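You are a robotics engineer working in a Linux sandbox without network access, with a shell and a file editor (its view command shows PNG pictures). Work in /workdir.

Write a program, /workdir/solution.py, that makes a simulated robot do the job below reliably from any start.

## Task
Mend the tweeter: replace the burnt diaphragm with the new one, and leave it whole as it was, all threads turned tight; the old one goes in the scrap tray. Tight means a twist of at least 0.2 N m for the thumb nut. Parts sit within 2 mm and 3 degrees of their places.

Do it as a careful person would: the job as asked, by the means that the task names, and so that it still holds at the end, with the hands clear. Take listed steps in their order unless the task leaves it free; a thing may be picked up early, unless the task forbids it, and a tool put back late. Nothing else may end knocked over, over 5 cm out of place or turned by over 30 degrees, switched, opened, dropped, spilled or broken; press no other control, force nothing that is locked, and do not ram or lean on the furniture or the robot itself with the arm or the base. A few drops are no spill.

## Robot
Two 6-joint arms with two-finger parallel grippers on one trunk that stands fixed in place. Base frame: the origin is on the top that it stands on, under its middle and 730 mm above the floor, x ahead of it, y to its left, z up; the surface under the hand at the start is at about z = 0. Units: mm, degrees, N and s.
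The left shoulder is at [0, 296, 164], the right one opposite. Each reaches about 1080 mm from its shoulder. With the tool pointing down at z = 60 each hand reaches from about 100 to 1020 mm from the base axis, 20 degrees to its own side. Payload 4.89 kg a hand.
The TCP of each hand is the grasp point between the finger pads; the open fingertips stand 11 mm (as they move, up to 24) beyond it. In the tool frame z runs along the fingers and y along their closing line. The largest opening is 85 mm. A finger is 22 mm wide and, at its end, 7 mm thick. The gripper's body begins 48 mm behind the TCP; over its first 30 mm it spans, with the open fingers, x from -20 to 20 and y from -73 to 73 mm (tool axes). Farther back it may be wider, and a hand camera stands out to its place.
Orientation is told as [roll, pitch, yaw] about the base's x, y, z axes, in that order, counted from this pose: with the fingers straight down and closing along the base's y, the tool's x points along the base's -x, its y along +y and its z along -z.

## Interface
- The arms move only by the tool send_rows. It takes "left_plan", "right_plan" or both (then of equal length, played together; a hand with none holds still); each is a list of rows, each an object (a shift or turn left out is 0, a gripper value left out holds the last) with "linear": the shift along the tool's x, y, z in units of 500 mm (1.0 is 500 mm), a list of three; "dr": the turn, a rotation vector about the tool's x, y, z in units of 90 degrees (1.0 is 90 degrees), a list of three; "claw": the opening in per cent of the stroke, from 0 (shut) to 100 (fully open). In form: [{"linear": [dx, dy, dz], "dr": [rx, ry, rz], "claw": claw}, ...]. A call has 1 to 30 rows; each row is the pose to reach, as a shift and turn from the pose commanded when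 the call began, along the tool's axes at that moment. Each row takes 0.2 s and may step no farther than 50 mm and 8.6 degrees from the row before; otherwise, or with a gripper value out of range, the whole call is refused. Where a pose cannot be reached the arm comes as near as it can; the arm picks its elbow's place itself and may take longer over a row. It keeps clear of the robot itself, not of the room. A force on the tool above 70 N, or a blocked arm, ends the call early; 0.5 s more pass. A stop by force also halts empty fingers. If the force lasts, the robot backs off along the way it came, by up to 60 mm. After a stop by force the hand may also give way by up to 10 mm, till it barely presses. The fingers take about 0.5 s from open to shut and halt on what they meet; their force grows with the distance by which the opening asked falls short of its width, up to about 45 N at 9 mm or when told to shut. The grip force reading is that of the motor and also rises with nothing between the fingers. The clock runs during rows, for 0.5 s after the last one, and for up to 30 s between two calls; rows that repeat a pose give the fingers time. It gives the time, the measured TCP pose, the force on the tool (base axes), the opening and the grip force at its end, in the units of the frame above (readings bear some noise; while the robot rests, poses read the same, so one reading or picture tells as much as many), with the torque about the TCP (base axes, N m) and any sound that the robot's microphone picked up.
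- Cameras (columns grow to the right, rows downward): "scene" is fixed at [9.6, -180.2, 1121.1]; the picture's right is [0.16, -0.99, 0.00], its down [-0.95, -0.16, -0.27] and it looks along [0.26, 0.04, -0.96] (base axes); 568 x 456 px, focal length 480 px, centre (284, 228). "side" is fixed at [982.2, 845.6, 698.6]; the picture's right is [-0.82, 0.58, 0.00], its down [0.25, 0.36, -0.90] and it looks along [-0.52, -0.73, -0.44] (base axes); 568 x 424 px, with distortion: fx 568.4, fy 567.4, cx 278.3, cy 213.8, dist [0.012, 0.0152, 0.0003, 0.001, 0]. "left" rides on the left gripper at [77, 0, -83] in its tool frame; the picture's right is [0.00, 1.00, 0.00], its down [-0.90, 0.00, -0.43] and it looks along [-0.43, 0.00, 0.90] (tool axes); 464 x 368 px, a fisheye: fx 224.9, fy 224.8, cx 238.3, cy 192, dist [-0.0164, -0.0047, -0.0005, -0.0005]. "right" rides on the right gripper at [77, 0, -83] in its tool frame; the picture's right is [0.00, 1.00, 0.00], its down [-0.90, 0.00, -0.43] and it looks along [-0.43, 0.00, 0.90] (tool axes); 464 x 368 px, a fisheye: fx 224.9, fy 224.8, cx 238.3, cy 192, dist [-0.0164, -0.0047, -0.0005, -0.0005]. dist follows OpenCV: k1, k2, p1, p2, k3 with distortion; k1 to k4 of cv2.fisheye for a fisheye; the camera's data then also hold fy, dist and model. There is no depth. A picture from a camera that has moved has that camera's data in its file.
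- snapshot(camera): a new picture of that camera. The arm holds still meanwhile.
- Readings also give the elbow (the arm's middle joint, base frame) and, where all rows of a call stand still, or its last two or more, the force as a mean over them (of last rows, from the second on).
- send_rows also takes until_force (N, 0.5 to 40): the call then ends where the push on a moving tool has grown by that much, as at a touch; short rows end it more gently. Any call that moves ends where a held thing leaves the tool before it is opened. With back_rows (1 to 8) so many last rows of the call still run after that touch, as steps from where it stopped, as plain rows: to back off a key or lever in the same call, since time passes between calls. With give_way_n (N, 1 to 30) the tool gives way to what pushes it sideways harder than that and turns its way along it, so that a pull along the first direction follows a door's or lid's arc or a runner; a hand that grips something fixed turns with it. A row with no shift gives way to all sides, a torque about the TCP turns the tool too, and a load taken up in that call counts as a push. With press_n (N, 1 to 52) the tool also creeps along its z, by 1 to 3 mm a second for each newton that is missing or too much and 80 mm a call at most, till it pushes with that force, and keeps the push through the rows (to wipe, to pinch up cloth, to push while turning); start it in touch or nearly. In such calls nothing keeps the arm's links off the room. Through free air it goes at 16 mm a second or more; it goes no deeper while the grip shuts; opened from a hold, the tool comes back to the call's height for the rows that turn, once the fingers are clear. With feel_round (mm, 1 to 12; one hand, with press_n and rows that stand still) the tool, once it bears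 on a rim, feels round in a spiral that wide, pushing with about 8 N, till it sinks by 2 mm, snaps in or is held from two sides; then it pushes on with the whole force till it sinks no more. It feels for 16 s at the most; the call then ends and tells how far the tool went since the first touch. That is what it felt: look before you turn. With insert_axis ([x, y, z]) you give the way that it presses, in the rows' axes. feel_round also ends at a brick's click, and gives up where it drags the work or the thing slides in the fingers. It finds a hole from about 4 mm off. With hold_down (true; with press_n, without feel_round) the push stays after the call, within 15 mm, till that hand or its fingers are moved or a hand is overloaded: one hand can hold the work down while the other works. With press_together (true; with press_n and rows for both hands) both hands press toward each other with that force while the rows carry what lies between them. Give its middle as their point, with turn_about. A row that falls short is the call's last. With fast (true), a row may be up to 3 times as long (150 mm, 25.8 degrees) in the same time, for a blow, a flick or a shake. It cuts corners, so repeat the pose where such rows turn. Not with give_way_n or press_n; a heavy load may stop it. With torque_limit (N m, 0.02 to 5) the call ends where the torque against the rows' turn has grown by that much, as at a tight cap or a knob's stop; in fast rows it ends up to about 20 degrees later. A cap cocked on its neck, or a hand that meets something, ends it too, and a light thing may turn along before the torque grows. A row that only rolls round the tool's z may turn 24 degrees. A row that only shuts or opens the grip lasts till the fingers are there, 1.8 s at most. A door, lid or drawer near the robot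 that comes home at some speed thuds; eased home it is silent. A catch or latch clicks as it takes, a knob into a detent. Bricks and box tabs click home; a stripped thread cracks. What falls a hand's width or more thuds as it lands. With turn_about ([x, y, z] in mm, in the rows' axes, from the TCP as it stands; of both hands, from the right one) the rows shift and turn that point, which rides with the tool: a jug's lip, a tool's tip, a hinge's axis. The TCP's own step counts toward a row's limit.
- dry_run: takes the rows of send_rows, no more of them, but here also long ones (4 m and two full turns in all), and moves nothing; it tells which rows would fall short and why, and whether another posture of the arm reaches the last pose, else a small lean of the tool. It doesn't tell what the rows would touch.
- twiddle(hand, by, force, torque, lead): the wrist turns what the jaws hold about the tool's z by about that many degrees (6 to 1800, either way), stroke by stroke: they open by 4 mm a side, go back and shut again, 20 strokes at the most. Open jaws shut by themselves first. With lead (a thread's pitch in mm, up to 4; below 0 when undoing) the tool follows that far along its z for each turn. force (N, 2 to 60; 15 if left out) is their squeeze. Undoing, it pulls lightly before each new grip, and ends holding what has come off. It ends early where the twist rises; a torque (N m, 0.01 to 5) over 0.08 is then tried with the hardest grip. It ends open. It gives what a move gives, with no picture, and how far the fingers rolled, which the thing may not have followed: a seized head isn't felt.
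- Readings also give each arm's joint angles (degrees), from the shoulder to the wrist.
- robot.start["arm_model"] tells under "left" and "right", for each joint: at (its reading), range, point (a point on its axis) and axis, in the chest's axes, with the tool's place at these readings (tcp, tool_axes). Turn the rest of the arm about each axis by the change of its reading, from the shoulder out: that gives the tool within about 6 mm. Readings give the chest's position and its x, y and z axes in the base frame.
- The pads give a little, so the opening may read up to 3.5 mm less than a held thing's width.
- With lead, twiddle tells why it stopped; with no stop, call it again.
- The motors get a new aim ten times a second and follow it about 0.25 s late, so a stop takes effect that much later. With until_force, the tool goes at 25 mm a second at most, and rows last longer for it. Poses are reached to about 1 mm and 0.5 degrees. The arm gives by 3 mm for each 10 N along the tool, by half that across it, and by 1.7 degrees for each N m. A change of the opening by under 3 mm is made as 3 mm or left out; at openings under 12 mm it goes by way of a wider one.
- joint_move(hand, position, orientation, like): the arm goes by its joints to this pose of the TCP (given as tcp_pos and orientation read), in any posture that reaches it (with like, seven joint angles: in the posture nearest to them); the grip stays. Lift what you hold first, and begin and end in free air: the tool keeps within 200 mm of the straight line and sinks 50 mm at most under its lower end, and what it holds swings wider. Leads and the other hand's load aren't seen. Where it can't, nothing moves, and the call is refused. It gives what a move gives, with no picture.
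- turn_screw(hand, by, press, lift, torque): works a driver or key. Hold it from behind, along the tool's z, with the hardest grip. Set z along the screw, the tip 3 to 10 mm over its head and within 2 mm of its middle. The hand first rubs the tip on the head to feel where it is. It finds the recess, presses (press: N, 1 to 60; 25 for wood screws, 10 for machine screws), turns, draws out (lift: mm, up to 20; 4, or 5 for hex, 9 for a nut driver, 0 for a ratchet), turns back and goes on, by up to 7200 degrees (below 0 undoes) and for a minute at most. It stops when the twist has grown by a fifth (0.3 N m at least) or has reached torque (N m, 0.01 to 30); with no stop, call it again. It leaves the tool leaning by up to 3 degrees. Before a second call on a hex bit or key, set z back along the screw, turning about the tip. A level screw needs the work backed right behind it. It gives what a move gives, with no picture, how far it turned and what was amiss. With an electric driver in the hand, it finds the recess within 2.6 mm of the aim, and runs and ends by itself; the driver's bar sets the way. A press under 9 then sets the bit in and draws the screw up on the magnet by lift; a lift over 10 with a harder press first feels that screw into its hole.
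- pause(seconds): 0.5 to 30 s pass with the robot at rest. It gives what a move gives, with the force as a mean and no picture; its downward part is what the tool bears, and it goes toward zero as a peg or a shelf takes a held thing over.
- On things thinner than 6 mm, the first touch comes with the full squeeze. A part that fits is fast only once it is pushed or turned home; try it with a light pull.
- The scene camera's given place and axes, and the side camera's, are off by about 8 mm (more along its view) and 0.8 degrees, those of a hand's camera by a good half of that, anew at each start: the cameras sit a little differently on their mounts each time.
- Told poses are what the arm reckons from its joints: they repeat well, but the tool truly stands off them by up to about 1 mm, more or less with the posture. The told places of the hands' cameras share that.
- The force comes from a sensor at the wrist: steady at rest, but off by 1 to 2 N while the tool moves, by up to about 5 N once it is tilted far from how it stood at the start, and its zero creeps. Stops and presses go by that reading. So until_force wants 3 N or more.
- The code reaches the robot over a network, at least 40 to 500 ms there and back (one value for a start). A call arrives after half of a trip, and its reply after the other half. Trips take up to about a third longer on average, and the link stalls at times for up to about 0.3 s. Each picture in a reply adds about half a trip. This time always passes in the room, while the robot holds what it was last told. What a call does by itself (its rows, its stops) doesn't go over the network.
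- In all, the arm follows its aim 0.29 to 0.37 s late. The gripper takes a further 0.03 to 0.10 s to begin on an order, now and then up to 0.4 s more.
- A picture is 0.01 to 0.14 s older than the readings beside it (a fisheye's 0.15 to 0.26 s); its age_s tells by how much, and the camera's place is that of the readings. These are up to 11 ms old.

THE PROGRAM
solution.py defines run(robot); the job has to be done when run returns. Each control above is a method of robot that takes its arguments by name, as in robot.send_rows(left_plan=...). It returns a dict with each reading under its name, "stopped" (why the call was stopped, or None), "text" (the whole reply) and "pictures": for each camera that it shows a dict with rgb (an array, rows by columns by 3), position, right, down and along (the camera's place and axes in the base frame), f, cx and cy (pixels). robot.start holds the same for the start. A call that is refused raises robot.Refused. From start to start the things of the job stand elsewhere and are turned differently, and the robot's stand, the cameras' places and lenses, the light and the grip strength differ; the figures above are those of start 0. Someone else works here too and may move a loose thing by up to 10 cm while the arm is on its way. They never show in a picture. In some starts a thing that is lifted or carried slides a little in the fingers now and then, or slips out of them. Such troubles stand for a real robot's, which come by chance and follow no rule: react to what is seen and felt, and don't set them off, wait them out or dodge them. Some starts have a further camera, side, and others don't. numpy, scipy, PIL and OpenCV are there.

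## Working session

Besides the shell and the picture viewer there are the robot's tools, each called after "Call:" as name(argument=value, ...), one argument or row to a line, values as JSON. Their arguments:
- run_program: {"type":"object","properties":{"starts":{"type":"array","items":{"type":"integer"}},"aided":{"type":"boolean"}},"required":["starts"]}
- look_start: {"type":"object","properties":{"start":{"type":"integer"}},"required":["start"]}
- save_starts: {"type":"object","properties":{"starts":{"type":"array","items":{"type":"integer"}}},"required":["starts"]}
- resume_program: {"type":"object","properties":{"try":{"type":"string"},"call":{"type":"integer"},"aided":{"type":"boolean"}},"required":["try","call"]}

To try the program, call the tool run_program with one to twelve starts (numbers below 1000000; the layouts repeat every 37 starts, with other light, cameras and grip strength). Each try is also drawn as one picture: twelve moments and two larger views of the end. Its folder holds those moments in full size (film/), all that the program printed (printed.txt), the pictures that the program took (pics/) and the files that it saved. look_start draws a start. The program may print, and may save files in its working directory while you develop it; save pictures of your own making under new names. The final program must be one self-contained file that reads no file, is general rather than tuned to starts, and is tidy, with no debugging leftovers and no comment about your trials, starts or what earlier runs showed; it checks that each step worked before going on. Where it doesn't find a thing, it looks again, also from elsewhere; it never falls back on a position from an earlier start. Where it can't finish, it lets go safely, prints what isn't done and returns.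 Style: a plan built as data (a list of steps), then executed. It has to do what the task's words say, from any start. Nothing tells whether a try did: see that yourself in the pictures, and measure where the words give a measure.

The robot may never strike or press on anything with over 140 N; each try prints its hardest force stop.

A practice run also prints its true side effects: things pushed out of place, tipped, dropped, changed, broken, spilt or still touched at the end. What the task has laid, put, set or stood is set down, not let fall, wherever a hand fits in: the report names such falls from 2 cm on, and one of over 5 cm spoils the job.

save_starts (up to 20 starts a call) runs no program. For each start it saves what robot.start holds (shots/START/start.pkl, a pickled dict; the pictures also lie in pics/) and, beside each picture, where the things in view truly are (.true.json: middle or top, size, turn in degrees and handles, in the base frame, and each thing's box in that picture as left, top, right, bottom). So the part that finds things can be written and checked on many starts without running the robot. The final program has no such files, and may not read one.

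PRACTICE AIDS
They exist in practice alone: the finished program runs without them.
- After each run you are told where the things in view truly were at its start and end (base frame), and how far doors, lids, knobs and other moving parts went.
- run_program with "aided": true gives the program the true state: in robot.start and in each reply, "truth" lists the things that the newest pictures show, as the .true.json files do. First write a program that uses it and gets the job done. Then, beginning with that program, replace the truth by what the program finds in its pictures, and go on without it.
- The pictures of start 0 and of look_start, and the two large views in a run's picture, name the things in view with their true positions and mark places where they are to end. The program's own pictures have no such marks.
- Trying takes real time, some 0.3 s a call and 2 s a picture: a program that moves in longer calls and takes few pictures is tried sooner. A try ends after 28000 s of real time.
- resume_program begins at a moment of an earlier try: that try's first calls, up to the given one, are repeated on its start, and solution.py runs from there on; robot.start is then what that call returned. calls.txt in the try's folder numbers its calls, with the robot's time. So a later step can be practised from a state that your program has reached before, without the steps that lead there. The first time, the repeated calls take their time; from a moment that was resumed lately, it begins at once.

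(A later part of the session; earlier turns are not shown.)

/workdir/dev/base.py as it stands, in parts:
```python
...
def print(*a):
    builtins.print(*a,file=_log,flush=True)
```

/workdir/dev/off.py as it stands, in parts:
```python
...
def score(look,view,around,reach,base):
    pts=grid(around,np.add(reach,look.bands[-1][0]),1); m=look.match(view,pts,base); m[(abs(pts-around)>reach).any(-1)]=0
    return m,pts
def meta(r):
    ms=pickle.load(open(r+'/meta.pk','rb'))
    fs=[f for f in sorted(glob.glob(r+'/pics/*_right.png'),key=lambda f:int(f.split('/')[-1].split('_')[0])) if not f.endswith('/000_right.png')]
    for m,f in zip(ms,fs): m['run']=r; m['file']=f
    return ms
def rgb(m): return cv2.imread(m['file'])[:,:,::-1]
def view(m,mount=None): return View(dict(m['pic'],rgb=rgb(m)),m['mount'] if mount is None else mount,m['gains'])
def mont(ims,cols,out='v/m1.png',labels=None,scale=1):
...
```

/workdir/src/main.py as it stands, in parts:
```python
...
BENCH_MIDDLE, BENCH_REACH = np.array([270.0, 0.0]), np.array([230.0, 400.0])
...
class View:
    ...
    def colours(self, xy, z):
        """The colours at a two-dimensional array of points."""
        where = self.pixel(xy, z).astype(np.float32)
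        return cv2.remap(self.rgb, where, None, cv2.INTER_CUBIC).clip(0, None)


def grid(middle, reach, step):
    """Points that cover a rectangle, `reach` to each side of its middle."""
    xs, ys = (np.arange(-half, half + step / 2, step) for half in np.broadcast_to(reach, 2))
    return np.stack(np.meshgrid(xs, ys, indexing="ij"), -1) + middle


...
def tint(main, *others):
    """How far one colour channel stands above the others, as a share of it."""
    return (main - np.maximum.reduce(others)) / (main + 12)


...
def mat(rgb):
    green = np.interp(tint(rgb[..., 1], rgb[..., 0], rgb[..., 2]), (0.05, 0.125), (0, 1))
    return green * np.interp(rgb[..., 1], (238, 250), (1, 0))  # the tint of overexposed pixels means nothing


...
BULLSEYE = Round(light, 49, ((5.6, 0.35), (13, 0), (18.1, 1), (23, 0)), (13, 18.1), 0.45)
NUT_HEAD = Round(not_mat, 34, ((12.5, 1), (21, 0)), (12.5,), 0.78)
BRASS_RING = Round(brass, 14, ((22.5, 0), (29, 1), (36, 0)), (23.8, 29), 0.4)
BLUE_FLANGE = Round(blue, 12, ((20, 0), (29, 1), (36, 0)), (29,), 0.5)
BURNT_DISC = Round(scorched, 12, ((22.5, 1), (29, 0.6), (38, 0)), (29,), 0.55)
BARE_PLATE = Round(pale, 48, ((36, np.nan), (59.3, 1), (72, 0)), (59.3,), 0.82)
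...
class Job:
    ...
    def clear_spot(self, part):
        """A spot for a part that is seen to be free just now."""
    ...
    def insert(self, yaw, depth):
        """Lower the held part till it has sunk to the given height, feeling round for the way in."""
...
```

```bash
cd /workdir; export OMP_NUM_THREADS=1; grep -n "free_spot\|white_bal\|=====\|TROUBLE" runs/025_start1065/log.txt | sed 's/ A\[.*//; s/  */ /g' | cut -c1-130 | head -30; cat > dev/t_free.py <<'E'
import sys; sys.path.insert(0,'/workdir/dev')
from off import *
r='runs/'+sys.argv[1]; ms=meta(r); B=grid(BENCH_MIDDLE,BENCH_REACH,4); ims=[]
up=lambda a: cv2.resize(np.float32(a),None,fx=3,fy=3,interpolation=cv2.INTER_NEAREST)
for m in [m for m in ms if m['step']=='survey' and m['pos'][2]>300][1:3]:
    c=cv2.blur(view(m).colours(B,0),(2,2)); ims+=[up(c),up(tint(c[...,1],c[...,0],c[...,2])*1000)]
for m in ([m for m in ms if m['step'].startswith('remove')][0],ms[-1]):
    ims.append(up(255*np.unpackbits(m['free'])[:B[...,0].size].reshape(B.shape[:2])))
mont(ims,2)
E
python3 dev/t_free.py 025_start1065
```

```text
1: 0 0.0 0 ===== swing_left_arm_aside middle None studs None lead [0. 0.]
2: 3 10.4 13 ===== survey middle None studs None lead [0. 0.]
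4: 5 13.6 20 white_balance [0.96 1. 1. ]
14: 11 22.2 40 ===== calibrate middle None studs None lead [0. 0.]
43: 42 58.3 96 ===== locate_spares middle [289.85 -94.31] studs 43.20713644474745 lead [0. 0.]
50: 46 63.5 103 ===== locate_scrap_tray middle [289.85 -94.31] studs 43.20713644474745 lead [0. 0.]
54: 48 66.2 106 ===== remove nut 1 middle [289.85 -94.31] studs 43.20713644474745 lead [0. 0.]
56: 48 66.2 106 free_spot(nut 1) -> [372. 24.]
113: 102 188.0 361 ===== remove nut 2 middle [290.04 -94.14] studs 43.02353133447468 lead [0. 0.]
115: 102 188.0 361 free_spot(nut 2) -> [ 148. -116.]
171: 156 309.1 592 ===== remove nut 3 middle [290.11 -94.15] studs 43.02353133447468 lead [0. 0.]
173: 156 309.1 592 free_spot(nut 3) -> [ 312. -236.]
175: 158 311.9 597 free_spot(nut 3) -> [312. 48.]
177: 160 315.2 601 free_spot(nut 3) -> [208. 24.]
179: 162 317.4 604 free_spot(nut 3) -> [420. -12.]
235: 215 437.1 848 ===== remove cover middle [290.18 -94.65] studs 43.02353133447468 lead [0. 0.]
237: 215 437.1 848 TROUBLE in free_spot there is no room for the cover
238: 215 437.1 848 TROUBLE in clear_spot there is no room for the cover
240: 215 437.1 848 ===== remove cover middle [290.18 -94.65] studs 43.02353133447468 lead [0. 0.]
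242: 215 437.1 848 TROUBLE in free_spot there is no room for the cover
243: 215 437.1 848 TROUBLE in clear_spot there is no room for the cover
245: 215 437.1 848 ===== remove cover middle [290.18 -94.65] studs 43.02353133447468 lead [0. 0.]
247: 215 437.1 848 TROUBLE in free_spot there is no room for the cover
248: 215 437.1 848 TROUBLE in clear_spot there is no room for the cover
250: 215 437.1 848 ===== remove cover middle [290.18 -94.65] studs 43.02353133447468 lead [0. 0.]
252: 215 437.1 848 TROUBLE in free_spot there is no room for the cover
253: 215 437.1 848 TROUBLE in clear_spot there is no room for the cover
255: 215 437.1 848 ===== remove cover middle [290.18 -94.65] studs 43.02353133447468 lead [0. 0.]
257: 215 437.1 848 TROUBLE in free_spot there is no room for the cover
258: 215 437.1 848 TROUBLE in clear_spot there is no room for the cover
```

View /workdir/v/m1.png

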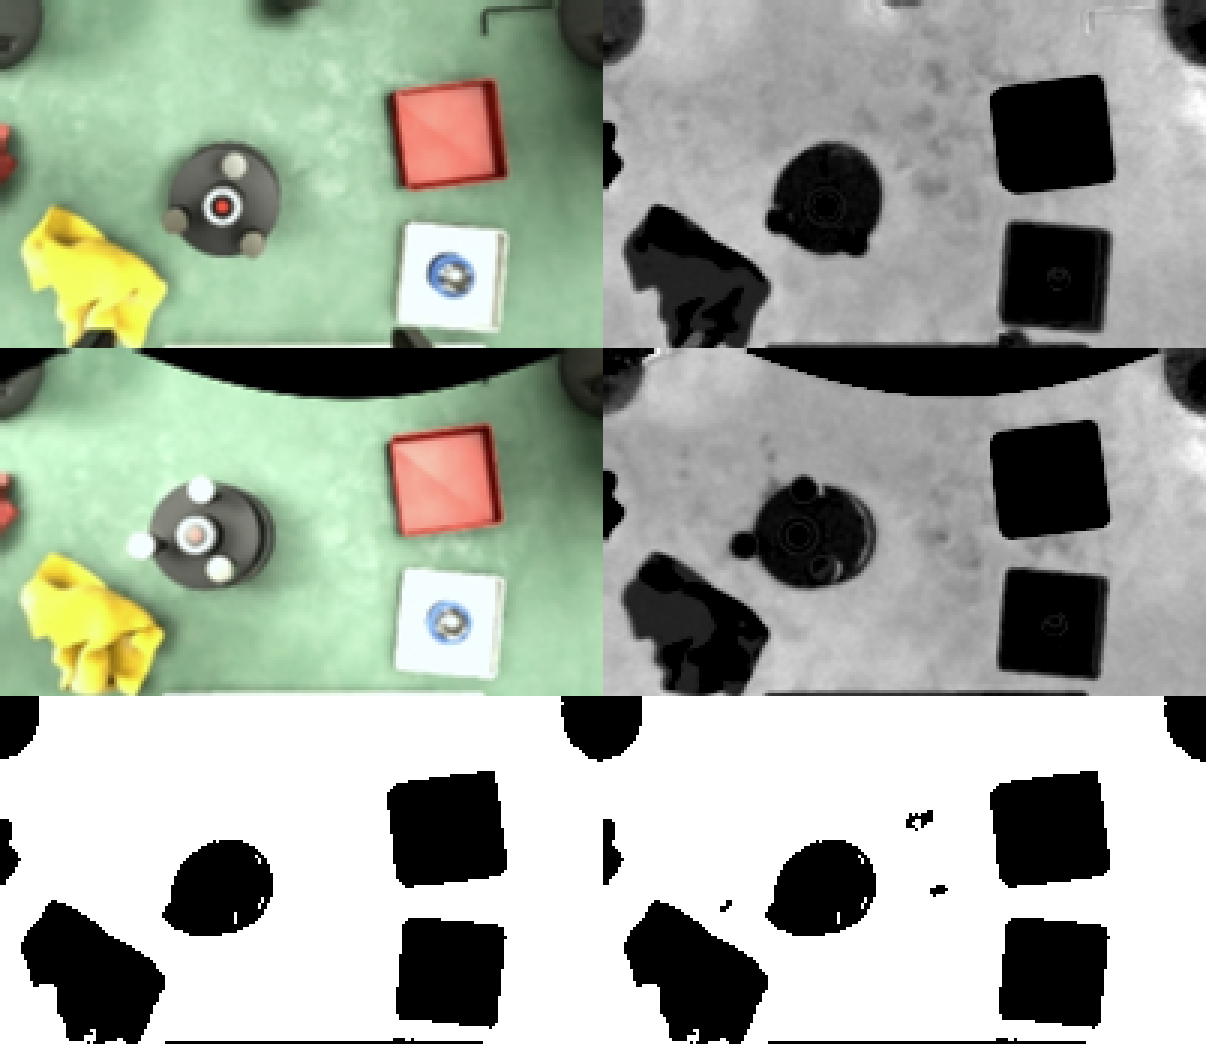

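```bash
cd /workdir; export OMP_NUM_THREADS=1; cat > dev/t_free2.py <<'E'
import sys; sys.path.insert(0,'/workdir/dev')
from off import *
ms=[m for m in meta('runs/025_start1065') if m['stack'] and m['stack'][-1]=='clear_spot(nut 3)']
ims=[];lab=[]
for m in ms:
    v=view(m); c=v.colours(grid(v.eye[:2],60,0.5),0); b=cv2.blur(v.colours(grid(v.eye[:2],24,4),0),(2,2)); t=tint(b[...,1],b[...,0],b[...,2])
    print('tint',np.percentile(t,[0,5,50]),'G',np.percentile(b[...,1],[50,95,100]), 'mat',np.percentile(mat(b),[0,5,50]))
    ims+=[c,255*mat(c)]
mont(ims,4)
E
python3 dev/t_free2.py
```

```text
tint [0.15 0.15 0.16] G [241.16 246.53 248.75] mat [0.1  0.29 0.74]
tint [0.12 0.13 0.15] G [234.66 250.33 254.65] mat [0. 0. 1.]
tint [0.13 0.14 0.15] G [242.7  249.65 253.21] mat [0.   0.03 0.61]
tint [0.15 0.15 0.16] G [233.55 239.59 241.46] mat [0.71 0.87 1.  ]
```

View /workdir/v/m1.png

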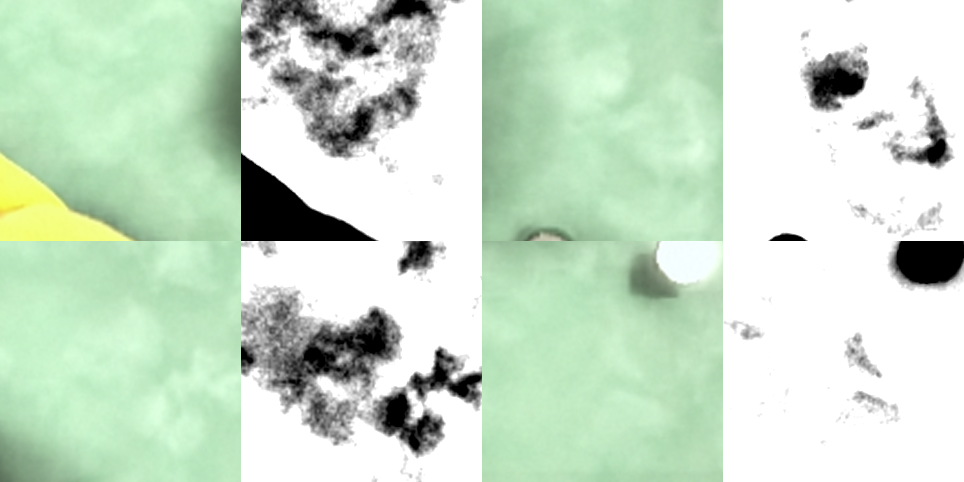

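```bash
cd /workdir; export OMP_NUM_THREADS=1; cat > dev/t_white.py <<'E'
import sys; sys.path.insert(0,'/workdir/dev')
from off import *
thr=float(sys.argv[1])
M.mat=lambda rgb: np.interp(tint(rgb[..., 1], rgb[..., 0], rgb[..., 2]),(0.05,0.125),(0,1))
def view2(m):
    v=view(m); v.rgb[v.picture['rgb'].min(-1)>thr]=255; return v
looks={'not_mat':NUT_HEAD,'pale':BARE_PLATE,'brass':BRASS_RING,'yellow':BRASS_RING,'light':BULLSEYE,'blue':BLUE_FLANGE,'scorched':BURNT_DISC}
res={}; fr=[]; cl=[]
for r in sorted(glob.glob('runs/0[12]*_*')):
    try: ms=meta(r)
    except Exception: continue
    if not ms or 'finds' not in ms[5]: continue
    per={}; tag=r[5:8]+'_'+r.split('start')[1]
    for m in ms:
        for f in m.get('finds',[]):
            if f[0] in looks and f[3] is not None and m['pos'][2]<200:
                k=(looks[f[0]].cue.__name__,bool(f[1]>10),bool(m['pos'][2]>160))
                per.setdefault(k,[])
                if len(per[k])<3: per[k].append(score(looks[f[0]],view2(m),f[3],3,f[1])[0].max())
    for k,v in per.items(): res.setdefault(k,[]).append((min(v),tag))
    w=[]
    for m in [m for m in ms if m['stack'] and m['stack'][-1].startswith('clear_spot(nut') and m['step'].startswith('remove')][:5]:
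        v=view2(m); b=cv2.blur(v.colours(grid(v.eye[:2],20,4),0),(2,2)); w.append(tint(b[...,1],b[...,0],b[...,2]).min())
    if w: cl.append((min(w),tag))
print(thr,'least mat tint',['%.3f %s'%x for x in sorted(cl)[:6]])
for k,v in sorted(res.items()): print(k,len(v),['%.2f %s'%x for x in sorted(v)[:4]],'%.2f'%np.median([x[0] for x in v]))
E
(python3 dev/t_white.py 300 > /tmp/a.txt & python3 dev/t_white.py 240 >/tmp/b.txt; wait); cat /tmp/a.txt /tmp/b.txt
```

```text
300.0 least mat tint ['0.111 019_1000', '0.119 025_1065', '0.120 019_1016', '0.121 022_1036', '0.126 024_1056', '0.127 023_1047']
('blue', False, False) 39 ['0.73 022_1032', '0.76 025_1064', '0.78 025_1070', '0.78 023_1046'] 0.81
('blue', False, True) 62 ['0.68 025_1064', '0.74 025_1065', '0.80 022_1033', '0.80 023_1042'] 0.89
('blue', True, True) 33 ['0.68 025_1064', '0.79 021_1019', '0.82 019_1011', '0.83 023_1045'] 0.90
('brass', False, False) 32 ['0.71 024_1061', '0.72 025_1069', '0.74 025_1062', '0.74 025_1068'] 0.80
('brass', False, True) 52 ['0.41 025_1054', '0.47 024_1061', '0.55 025_1064', '0.58 023_1039'] 0.85
('brass', True, False) 58 ['0.56 023_1041', '0.57 023_1047', '0.58 019_1022', '0.59 023_1040'] 0.65
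('brass', True, True) 30 ['0.62 021_1019', '0.63 019_999', '0.64 019_1011', '0.64 019_1016'] 0.71
('light', False, False) 32 ['0.69 024_1051', '0.69 025_1070', '0.69 025_1064', '0.70 024_1059'] 0.75
('light', False, True) 64 ['0.59 025_1054', '0.62 022_1025', '0.62 022_1037', '0.87 016_1026'] 0.96
('light', True, False) 86 ['0.59 023_1038', '0.64 019_1022', '0.67 025_1062', '0.68 025_1070'] 0.88
('light', True, True) 86 ['0.70 023_1038', '0.74 025_1070', '0.74 025_1062', '0.75 022_1033'] 0.91
('not_mat', False, False) 29 ['0.85 025_1063', '0.92 025_1064', '0.94 019_1011', '0.94 019_1008'] 0.96
('not_mat', False, True) 74 ['0.88 016_1006', '0.94 023_1046', '0.94 021_1019', '0.95 022_1036'] 0.98
('pale', False, True) 58 ['0.92 023_1046', '0.94 021_1019', '0.94 024_1061', '0.95 022_1036'] 0.96
('scorched', False, True) 18 ['0.89 025_1060', '0.91 024_1060', '0.92 025_1054', '0.92 025_1064'] 0.94
('scorched', True, False) 19 ['0.88 025_1068', '0.88 024_1051', '0.88 025_1070', '0.89 025_1064'] 0.90
240.0 least mat tint ['0.111 019_1000', '0.119 025_1065', '0.120 019_1016', '0.121 022_1036', '0.126 024_1056', '0.127 023_1047']
('blue', False, False) 39 ['0.73 022_1032', '0.76 025_1064', '0.78 025_1070', '0.78 023_1046'] 0.81
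('blue', False, True) 62 ['0.68 025_1064', '0.74 025_1065', '0.80 022_1033', '0.80 023_1042'] 0.89
('blue', True, True) 33 ['0.68 025_1064', '0.79 021_1019', '0.81 019_1011', '0.83 023_1045'] 0.90
('brass', False, False) 32 ['0.71 024_1061', '0.72 025_1069', '0.74 025_1062', '0.74 025_1068'] 0.80
('brass', False, True) 52 ['0.41 025_1054', '0.47 024_1061', '0.55 025_1064', '0.58 023_1039'] 0.85
('brass', True, False) 58 ['0.56 023_1041', '0.57 023_1047', '0.58 019_1022', '0.59 023_1040'] 0.65
('brass', True, True) 30 ['0.62 021_1019', '0.63 019_999', '0.64 019_1016', '0.65 019_1011'] 0.71
('light', False, False) 32 ['0.68 025_1070', '0.69 024_1051', '0.69 025_1064', '0.70 024_1059'] 0.74
('light', False, True) 64 ['0.60 025_1054', '0.62 022_1025', '0.63 022_1037', '0.88 016_1026'] 0.96
('light', True, False) 86 ['0.59 023_1038', '0.64 019_1022', '0.67 025_1062', '0.67 025_1070'] 0.89
('light', True, True) 86 ['0.70 023_1038', '0.74 025_1070', '0.74 025_1062', '0.75 022_1033'] 0.92
('not_mat', False, False) 29 ['0.85 025_1063', '0.92 025_1064', '0.94 019_1011', '0.94 019_1008'] 0.96
('not_mat', False, True) 74 ['0.88 016_1006', '0.92 021_1019', '0.93 023_1046', '0.95 022_1036'] 0.98
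('pale', False, True) 58 ['0.92 023_1046', '0.92 021_1019', '0.94 024_1061', '0.95 022_1036'] 0.96
('scorched', False, True) 18 ['0.89 025_1060', '0.91 024_1060', '0.92 025_1054', '0.92 025_1064'] 0.94
('scorched', True, False) 19 ['0.88 025_1068', '0.88 024_1051', '0.88 025_1070', '0.89 025_1064'] 0.90
```

```bash
cd /workdir; s=1069; sed -n '700,1045p' runs/025_start$s/log.txt | grep -v " fit \|stopped in row\|dry " | sed 's/ A\[.*P\[/ P[/; s/ T\[.*\] w/ w/; s/  */ /g; s/truth.*cover[^ ]*/truth/; s/burnt.*//' | cut -c12-170 | awk '!/settle|grip\(|locate|threefold|between/' | awk '{if($2=="truth"){k=$3$4$5; if(k==last) next; last=k} print}' | head -130
```

```text
 2205 truth nut[401,-132,17]/-106/0 nut[308,28,96]/147/0 nut[183,-86,11]/163/73 
 2219 search(nut 2) -> [0.68 [182.7 -85.01 11.04] [0.91 0.31 0.27]] P[286.9, -169.4, 169.8] O[0.2, 0.3, 0.2] F[-0.7, 0.2, 0.1] w35.5 gf0
 2219 clear_spot(nut 2)
 2219 free_spot(nut 2) -> [184. -88.] P[286.9, -169.4, 169.8] O[0.2, 0.3, 0.2] F[-0.7, 0.2, 0.1] w35.5 gf0
 2233 first_free(nut 2, list1188) -> [198.04 -80.24 29.02 0. 20. 15. ] P[266.9, -92.0, 169.8] O[0.0, 0.2, 0.2] F[-0.3, 0.1, 0.4] w35.5 gf0
 2248 feel(29.02, 3, 5) -> False P[197.8, -80.0, 29.2] O[0.0, 20.1, 15.1] F[-1.0, -0.3, -0.3] w39.2 gf0
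 2251 underside [22.45 0. 32.39] upward [-0.81 0. -0.58]
 2251 set_down([184. -88.], 0)
 2252 first_free(nut 2, gen) -> [174.54 -90.53 44.81 0. -45. 15. ] P[197.8, -80.1, 29.2] O[0.0, 20.1, 15.1] F[-1.16, -0.37, 0.35] w25.5 gf41
 2252 carry([174.54 -90.53], 15.00, -45.00)
 2278 feel(47.81, 5, 4) -> False P[174.8, -89.8, 47.8] O[0.1, -44.8, 15.1] F[0.7, 0.4, 1.2] w25.5 gf42
 2283 feel(24.81, 1.20, 3) -> True P[174.6, -90.1, 39.8] O[0.1, -44.8, 15.1] F[0.3, -0.1, 2.2] w25.5 gf42
 2288 release(nut 2, 0) -> None P[174.5, -90.1, 64.3] O[0.1, -44.8, 15.1] F[1.2, 0.1, 1.6] w35.1 gf0
 2294 truth nut[401,-132,17]/-106/0 nut[308,28,96]/147/0 nut[181,-88,17]/-177/0 
 2294 find not_mat 12.5 base 0 score 0.98 [180.89 -87.33] [-0.35 0.92]
 2294 ===== refit nut 2 middle [312.12 -16.24] studs 84.35575010627508 lead [-0.18 -0.56]
 2298 find light 5.6 base 48 score 0.93 [311.88 -16.3 ] [-0.24 -0.07]
 2303 find not_mat 12.5 base 0 score 0.98 [181.06 -87.42] [ 0.17 -0.09]
 2303 reach_for(nut 2, 0)
 2311 find not_mat 12.5 base 0 score 0.95 [180.28 -87.39] [-0.78 0.02]
 2314 feel(44, 3, 5) -> False P[181.2, -87.1, 43.9] O[0.1, 0.1, 0.1] F[-0.6, 0.2, 0.3] w39.2 gf0
 2316 underside [ 0.06 0. 44. ] upward [ 0. 0. -1.]
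 2316 screw_on(nut 2)
 2316 carry([278.22 -47.66], 0, 0.00)
 2329 free_yaws([278.22 -47.66], 123) -> [-117.00 175.00] P[278.7, -47.3, 164.8] O[0.1, 0.1, 0.1] F[-0.5, -0.1, 0.0] w25.9 gf35
 2329 insert(0.00, 85.00)
 2329 carry([278.04 -48.22], 0.00, 0.00)
 2335 feel(144.00, 5, 4) -> False P[277.9, -48.0, 143.7] O[0.1, 0.1, 0.1] F[0.2, 0.3, -0.1] w25.9 gf34
 2352 feel(126.00, 1, 3) -> True P[278.3, -48.5, 133.0] O[0.1, 0.1, 0.1] F[-0.2, 0.1, 0.5] w25.9 gf34
 2363 feel(126.00, 1, 3) -> True P[277.9, -47.6, 132.9] O[0.1, 0.1, 0.1] F[-0.4, -0.2, 0.7] w25.9 gf35
 2379 feel(126.00, 1, 3) -> True P[277.8, -48.7, 132.9] O[0.1, 0.1, 0.1] F[0.0, -0.2, 0.6] w25.9 gf34
 2402 feel(126.00, 1, 3) -> True P[278.3, -47.6, 133.1] O[0.1, 0.1, 0.1] F[-0.4, -0.3, 1.3] w25.9 gf34
 2413 feel(126.00, 1, 3) -> True P[278.9, -48.4, 132.8] O[0.1, 0.1, 0.1] F[-0.3, -0.4, 0.8] w25.9 gf34
 2436 feel(126.00, 1, 3) -> True P[277.3, -48.2, 133.0] O[0.1, 0.1, 0.1] F[-0.6, -0.5, 1.0] w25.9 gf34
 2450 feel(126.00, 1, 3) -> True P[279.2, -48.7, 132.9] O[0.1, 0.1, 0.1] F[0.2, -0.2, 0.3] w25.9 gf35
 2460 feel(126.00, 1, 3) -> True P[278.8, -49.1, 132.8] O[0.1, 0.1, 0.1] F[-0.2, 0.2, 0.5] w25.9 gf34
 2471 feel(126.00, 1, 3) -> True P[279.1, -47.3, 132.9] O[0.1, 0.1, 0.1] F[-0.1, 0.3, 0.1] w25.9 gf34
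 2482 feel(126.00, 1, 3) -> True P[278.1, -49.1, 132.9] O[0.1, 0.1, 0.1] F[-0.5, -0.4, 0.9] w25.9 gf34
 2507 feel(126.00, 1, 3) -> True P[277.3, -49.1, 133.0] O[0.1, 0.1, 0.1] F[-0.5, -0.9, 0.1] w25.9 gf34
 2531 feel(126.00, 1, 3) -> True P[277.3, -47.2, 132.8] O[0.1, 0.1, 0.1] F[0.0, -0.5, 1.2] w25.9 gf34
 2553 feel(126.00, 1, 3) -> True P[279.3, -48.1, 132.7] O[0.1, 0.1, 0.1] F[0.1, -0.3, 1.1] w25.9 gf34
 2574 feel(126.00, 1, 3) -> True P[278.0, -46.8, 132.7] O[0.1, 0.1, 0.1] F[-0.1, -0.6, 1.5] w25.9 gf34
 2590 feel(126.00, 1, 3) -> True P[278.4, -50.1, 132.8] O[0.1, 0.1, 0.1] F[-1.0, -0.3, 0.7] w25.9 gf34
 2615 feel(126.00, 1, 3) -> True P[276.4, -47.7, 132.9] O[0.1, 0.1, 0.1] F[0.2, -0.1, 0.7] w25.9 gf34
 2641 feel(126.00, 1, 3) -> True P[276.2, -48.3, 133.0] O[0.0, 0.1, -0.4] F[-0.1, 0.1, 1.1] w25.9 gf35
 2650 feel(126.00, 1, 3) -> True P[277.9, -49.9, 133.0] O[0.0, 0.1, 0.1] F[0.5, -0.2, 1.0] w25.9 gf34
 2671 feel(126.00, 1, 3) -> True P[279.4, -49.6, 132.8] O[0.1, 0.1, 0.1] F[0.0, -0.5, 0.7] w25.9 gf34
 2694 feel(126.00, 1, 3) -> True P[278.3, -48.1, 132.8] O[0.1, 0.1, 0.1] F[0.0, 0.2, 0.9] w25.9 gf34
 2711 feel(126.00, 1, 3) -> True P[280.5, -48.4, 132.6] O[0.1, 0.1, 0.1] F[0.0, -0.5, 0.6] w25.9 gf35
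 2722 feel(126.00, 1, 3) -> True P[279.1, -46.4, 132.7] O[0.1, 0.1, 0.1] F[0.1, 0.8, 0.6] w25.9 gf34
 2737 feel(126.00, 1, 3) -> True P[276.6, -48.8, 132.8] O[0.0, 0.1, 0.1] F[0.0, 0.1, 0.1] w25.9 gf34
 2761 feel(126.00, 1, 3) -> True P[280.3, -47.7, 132.6] O[0.0, 0.1, -0.4] F[-0.4, 0.1, 0.6] w25.9 gf34
 2784 feel(126.00, 1, 3) -> True P[277.0, -49.3, 132.8] O[0.0, 0.1, 0.1] F[-0.4, 0.2, 1.0] w25.9 gf34
 2794 feel(126.00, 1, 3) -> True P[280.1, -48.6, 132.7] O[0.0, 0.1, 0.1] F[0.2, -0.1, 0.0] w25.9 gf34
 2822 feel(126.00, 1, 3) -> True P[277.2, -47.2, 132.6] O[0.0, 0.1, 0.1] F[-0.4, -0.2, 1.0] w25.9 gf34
 2849 feel(126.00, 1, 3) -> True P[280.3, -47.0, 132.7] O[0.0, 0.1, -0.4] F[-0.4, -0.2, 0.8] w25.9 gf34
 2863 feel(126.00, 1, 3) -> True P[277.1, -46.5, 132.7] O[0.0, 0.1, 0.1] F[0.2, 0.4, 0.8] w25.9 gf34
 2875 feel(126.00, 1, 3) -> True P[278.6, -46.8, 132.6] O[0.0, 0.1, 0.1] F[-0.2, 0.2, 0.5] w25.9 gf34
 2878 TROUBLE in insert the nut 2 doesn't go in P[278.6, -46.9, 135.3] O[0.0, 0.1, 0.1] F[-0.4, 0.3, -0.5] w25.9 gf34
 2878 TROUBLE in screw_on the nut 2 doesn't go in P[278.6, -46.9, 135.3] O[0.0, 0.1, 0.1] F[-0.4, 0.3, -0.5] w25.9 gf34
 2878 FAILED the nut 2 doesn't go in
 2878 ===== tidy_up middle [311.88 -16.3 ] studs 102.97506269998848 lead [-0.18 -0.56]
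 2878 free_spot(nut 2) -> [184. -88.] P[278.6, -46.9, 135.3] O[0.0, 0.1, 0.1] F[-0.4, 0.3, -0.5] w25.9 gf34
 2878 set_down([184. -88.], 0)
 2879 first_free(nut 2, gen) -> [184.09 -88. 49.01 0. 0. 0. ] P[278.6, -46.9, 135.3] O[0.0, 0.1, 0.1] F[-0.4, 0.3, -0.5] w25.9 gf34
 2879 carry([184.09 -88. ], 0.00, 0)
 2900 feel(52.01, 5, 4) -> False P[183.5, -87.8, 52.0] O[0.0, 0.1, 0.1] F[-0.6, -0.4, -0.8] w25.9 gf34
 2905 feel(29.01, 1.20, 3) -> True P[183.4, -87.8, 43.7] O[0.0, 0.1, 0.1] F[-0.5, 0.3, 0.7] w25.9 gf34
 2910 release(nut 2, 0) -> None P[183.4, -87.8, 68.7] O[0.0, 0.1, 0.1] F[-0.1, 0.2, -0.2] w35.5 gf0
 2916 truth nut[401,-132,17]/-106/0 nut[308,28,96]/147/0 nut[183,-88,17]/-175/0 
 2916 find not_mat 12.5 base 0 score 0.98 [182.61 -87.02] [-0.65 0.78]
 2916 ===== refit nut 2 middle [311.88 -16.3 ] studs 102.97506269998848 lead [-0.18 -0.56]
 2921 find light 5.6 base 48 score 0.93 [312.06 -16.3 ] [0.18 0.01]
 2927 find not_mat 12.5 base 0 score 0.99 [182.47 -86.85] [-0.14 0.18]
 2927 reach_for(nut 2, 0)
 2939 find not_mat 12.5 base 0 score 0.96 [182.16 -86.99] [-0.31 -0.15]
 2942 feel(44, 3, 5) -> False P[182.3, -86.4, 44.3] O[0.0, 0.1, 0.1] F[-0.3, 0.1, 0.2] w39.6 gf0
 2945 underside [-0.25 0. 44.4 ] upward [ 0. 0. -1.]
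 2945 screw_on(nut 2)
 2945 carry([269.94 -34.81], 0, 0.00)
 2959 free_yaws([269.94 -34.81], 123) -> [-114.90 164.60] P[269.4, -35.1, 165.5] O[0.0, 0.1, 0.1] F[-0.4, -0.3, -0.2] w25.9 gf34
 2959 insert(0.00, 85.00)
 2959 carry([269.77 -35.37], 0.00, 0.00)
 2966 feel(144.40, 5, 4) -> False P[269.5, -35.1, 144.5] O[0.0, 0.1, 0.1] F[-0.4, 0.0, 0.1] w25.9 gf34
 2977 feel(126.40, 1, 3) -> False P[269.3, -34.9, 126.7] O[0.0, 0.1, 0.1] F[-0.8, 0.5, -0.2] w25.9 gf34
 2980 feel(126.40, 0.70, 3) -> False P[269.4, -34.9, 126.8] O[0.0, 0.1, 0.1] F[-0.68, 0.18, -0.19] w25.9 gf34
 2980 TROUBLE in insert the nut 2 doesn't go in P[269.4, -34.9, 126.8] O[0.0, 0.1, 0.1] F[-0.68, 0.18, -0.19] w25.9 gf34
 2980 TROUBLE in screw_on the nut 2 doesn't go in P[269.4, -34.9, 126.8] O[0.0, 0.1, 0.1] F[-0.68, 0.18, -0.19] w25.9 gf34
 2980 FAILED the nut 2 doesn't go in
 2980 ===== tidy_up middle [312.06 -16.3 ] studs 83.7290501203388 lead [-0.18 -0.56]
 2980 free_spot(nut 2) -> [184. -88.] P[269.4, -34.9, 126.8] O[0.0, 0.1, 0.1] F[-0.68, 0.18, -0.19] w25.9 gf34
 2980 set_down([184. -88.], 0)
 2981 first_free(nut 2, gen) -> [183.78 -88. 49.41 0. 0. 0. ] P[269.4, -34.9, 126.8] O[0.0, 0.1, 0.1] F[-0.68, 0.18, -0.19] w25.9 gf34
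 2981 carry([183.78 -88. ], 0.00, 0)
 3004 feel(52.41, 5, 4) -> False P[183.8, -87.5, 52.8] O[0.0, 0.1, 0.1] F[-0.7, 0.1, -0.4] w25.9 gf33
 3009 feel(29.41, 1.20, 3) -> True P[183.4, -87.4, 44.2] O[0.0, 0.1, 0.1] F[-0.2, -0.2, 0.4] w25.9 gf33
 3014 release(nut 2, 0) -> None P[183.2, -87.8, 68.7] O[0.0, 0.1, 0.1] F[-0.4, 0.2, -0.2] w35.5 gf0
 3019 truth nut[401,-132,17]/-106/0 nut[308,28,96]/147/0 nut[184,-88,17]/-174/0 
 3019 find not_mat 12.5 base 0 score 0.99 [183.47 -87.24] [-0.09 0.16]
 3019 ===== refit nut 2 middle [312.06 -16.3 ] studs 83.7290501203388 lead [-0.18 -0.56]
 3023 find light 5.6 base 48 score 0.91 [312.14 -16.33] [ 0.09 -0.03]
 3028 find not_mat 12.5 base 0 score 0.98 [183.62 -87.25] [ 0.14 -0. ]
 3028 reach_for(nut 2, 0)
 3042 truth nut[401,-132,17]/-106/0 nut[308,28,96]/147/0 nut[221,-3,17]/169/180 
 3042 find not_mat 12.5 base 0 score 0.00 None None
 3042 TROUBLE in reach_for the nut 2 has moved P[183.5, -87.7, 63.7] O[0.0, 0.1, 0.1] F[-0.5, -0.3, 0.2] w39.6 gf0
 3042 FAILED the nut 2 has moved
 3048 ===== refit nut 2 middle [312.14 -16.33] studs 87.27650200761855 lead [-0.18 -0.56]
 3052 find light 5.6 base 48 score 0.93 [311.93 -16.34] [-0.21 -0.02]
 3057 find not_mat 12.5 base 0 score 0.00 None None
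 3057 FAILED the nut 2 isn't where it should be
 3057 ===== tidy_up middle [311.93 -16.34] studs 93.16387628763914 lead [-0.18 -0.56]
 3057 retrieve(nut 2)
 3057 search(nut 2)
 3120 search(nut 2) -> [0.78 [221.16 -2.24 17.07] [ 0. 0. -1.]] P[325.0, -86.5, 169.8] O[0.0, 0.1, 0.1] F[-0.6, 0.3, -0.4] w49.6 gf0
 3120 clear_spot(nut 2)
 3120 free_spot(nut 2) -> [192. 68.] P[325.0, -86.5, 169.8] O[0.0, 0.1, 0.1] F[-0.6, 0.3, -0.4] w49.6 gf0
 3128 first_free(nut 2, list4758) -> [211.36 7.55 23.03 0. 60. 135. ] P[275.5, 63.4, 169.5] O[-0.1, 0.1, 0.1] F[-0.1, -0.2, -0.5] w49.6 gf0
 3146 feel(23.03, 3, 5) -> False P[211.8, 7.6, 22.9] O[0.2, 59.9, 135.0] F[0.1, -2.0, 0.2] w39.6 gf0
 3150 underside [16.41 0. 6.29] upward [-0.87 0. 0.5 ]
 3150 set_down([192. 68.], 0)
 3152 first_free(nut 2, gen) -> [183.98 72.63 28.14 0. -45. -30. ] P[211.8, 7.7, 23.0] O[0.2, 60.0, 134.9] F[0.2, -1.88, 0.27] w25.5 gf41
 3152 carry([183.98 72.63], -30.00, -45.00)
 3186 feel(31.14, 5, 4) -> False P[184.4, 72.3, 31.3] O[0.0, -44.8, -30.0] F[0.2, -0.4, -0.1] w25.5 gf41
 3190 feel(8.14, 1.20, 3) -> True P[184.7, 72.3, 24.7] O[0.0, -44.9, -30.0] F[0.7, -0.6, 1.2] w25.5 gf41
 3195 release(nut 2, 0) -> None P[184.6, 72.2, 50.0] O[0.0, -44.8, -30.0] F[0.3, -0.5, 0.6] w35.1 gf0
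 3195 retrieve(nut 2)
 3195 search(nut 2)
 3203 truth nut[401,-132,17]/-106/0 nut[308,28,96]/147/0 nut[192,68,11]/83/73 
 3257 search(nut 2) -> [0.69 [192.67 68.96 10.72] [ 0.81 -0.54 0.24]] P[296.2, -16.4, 169.5] O[0.1, -0.1, -0.2] F[-0.1, 0.0, -0.2] w35.1 gf0
```

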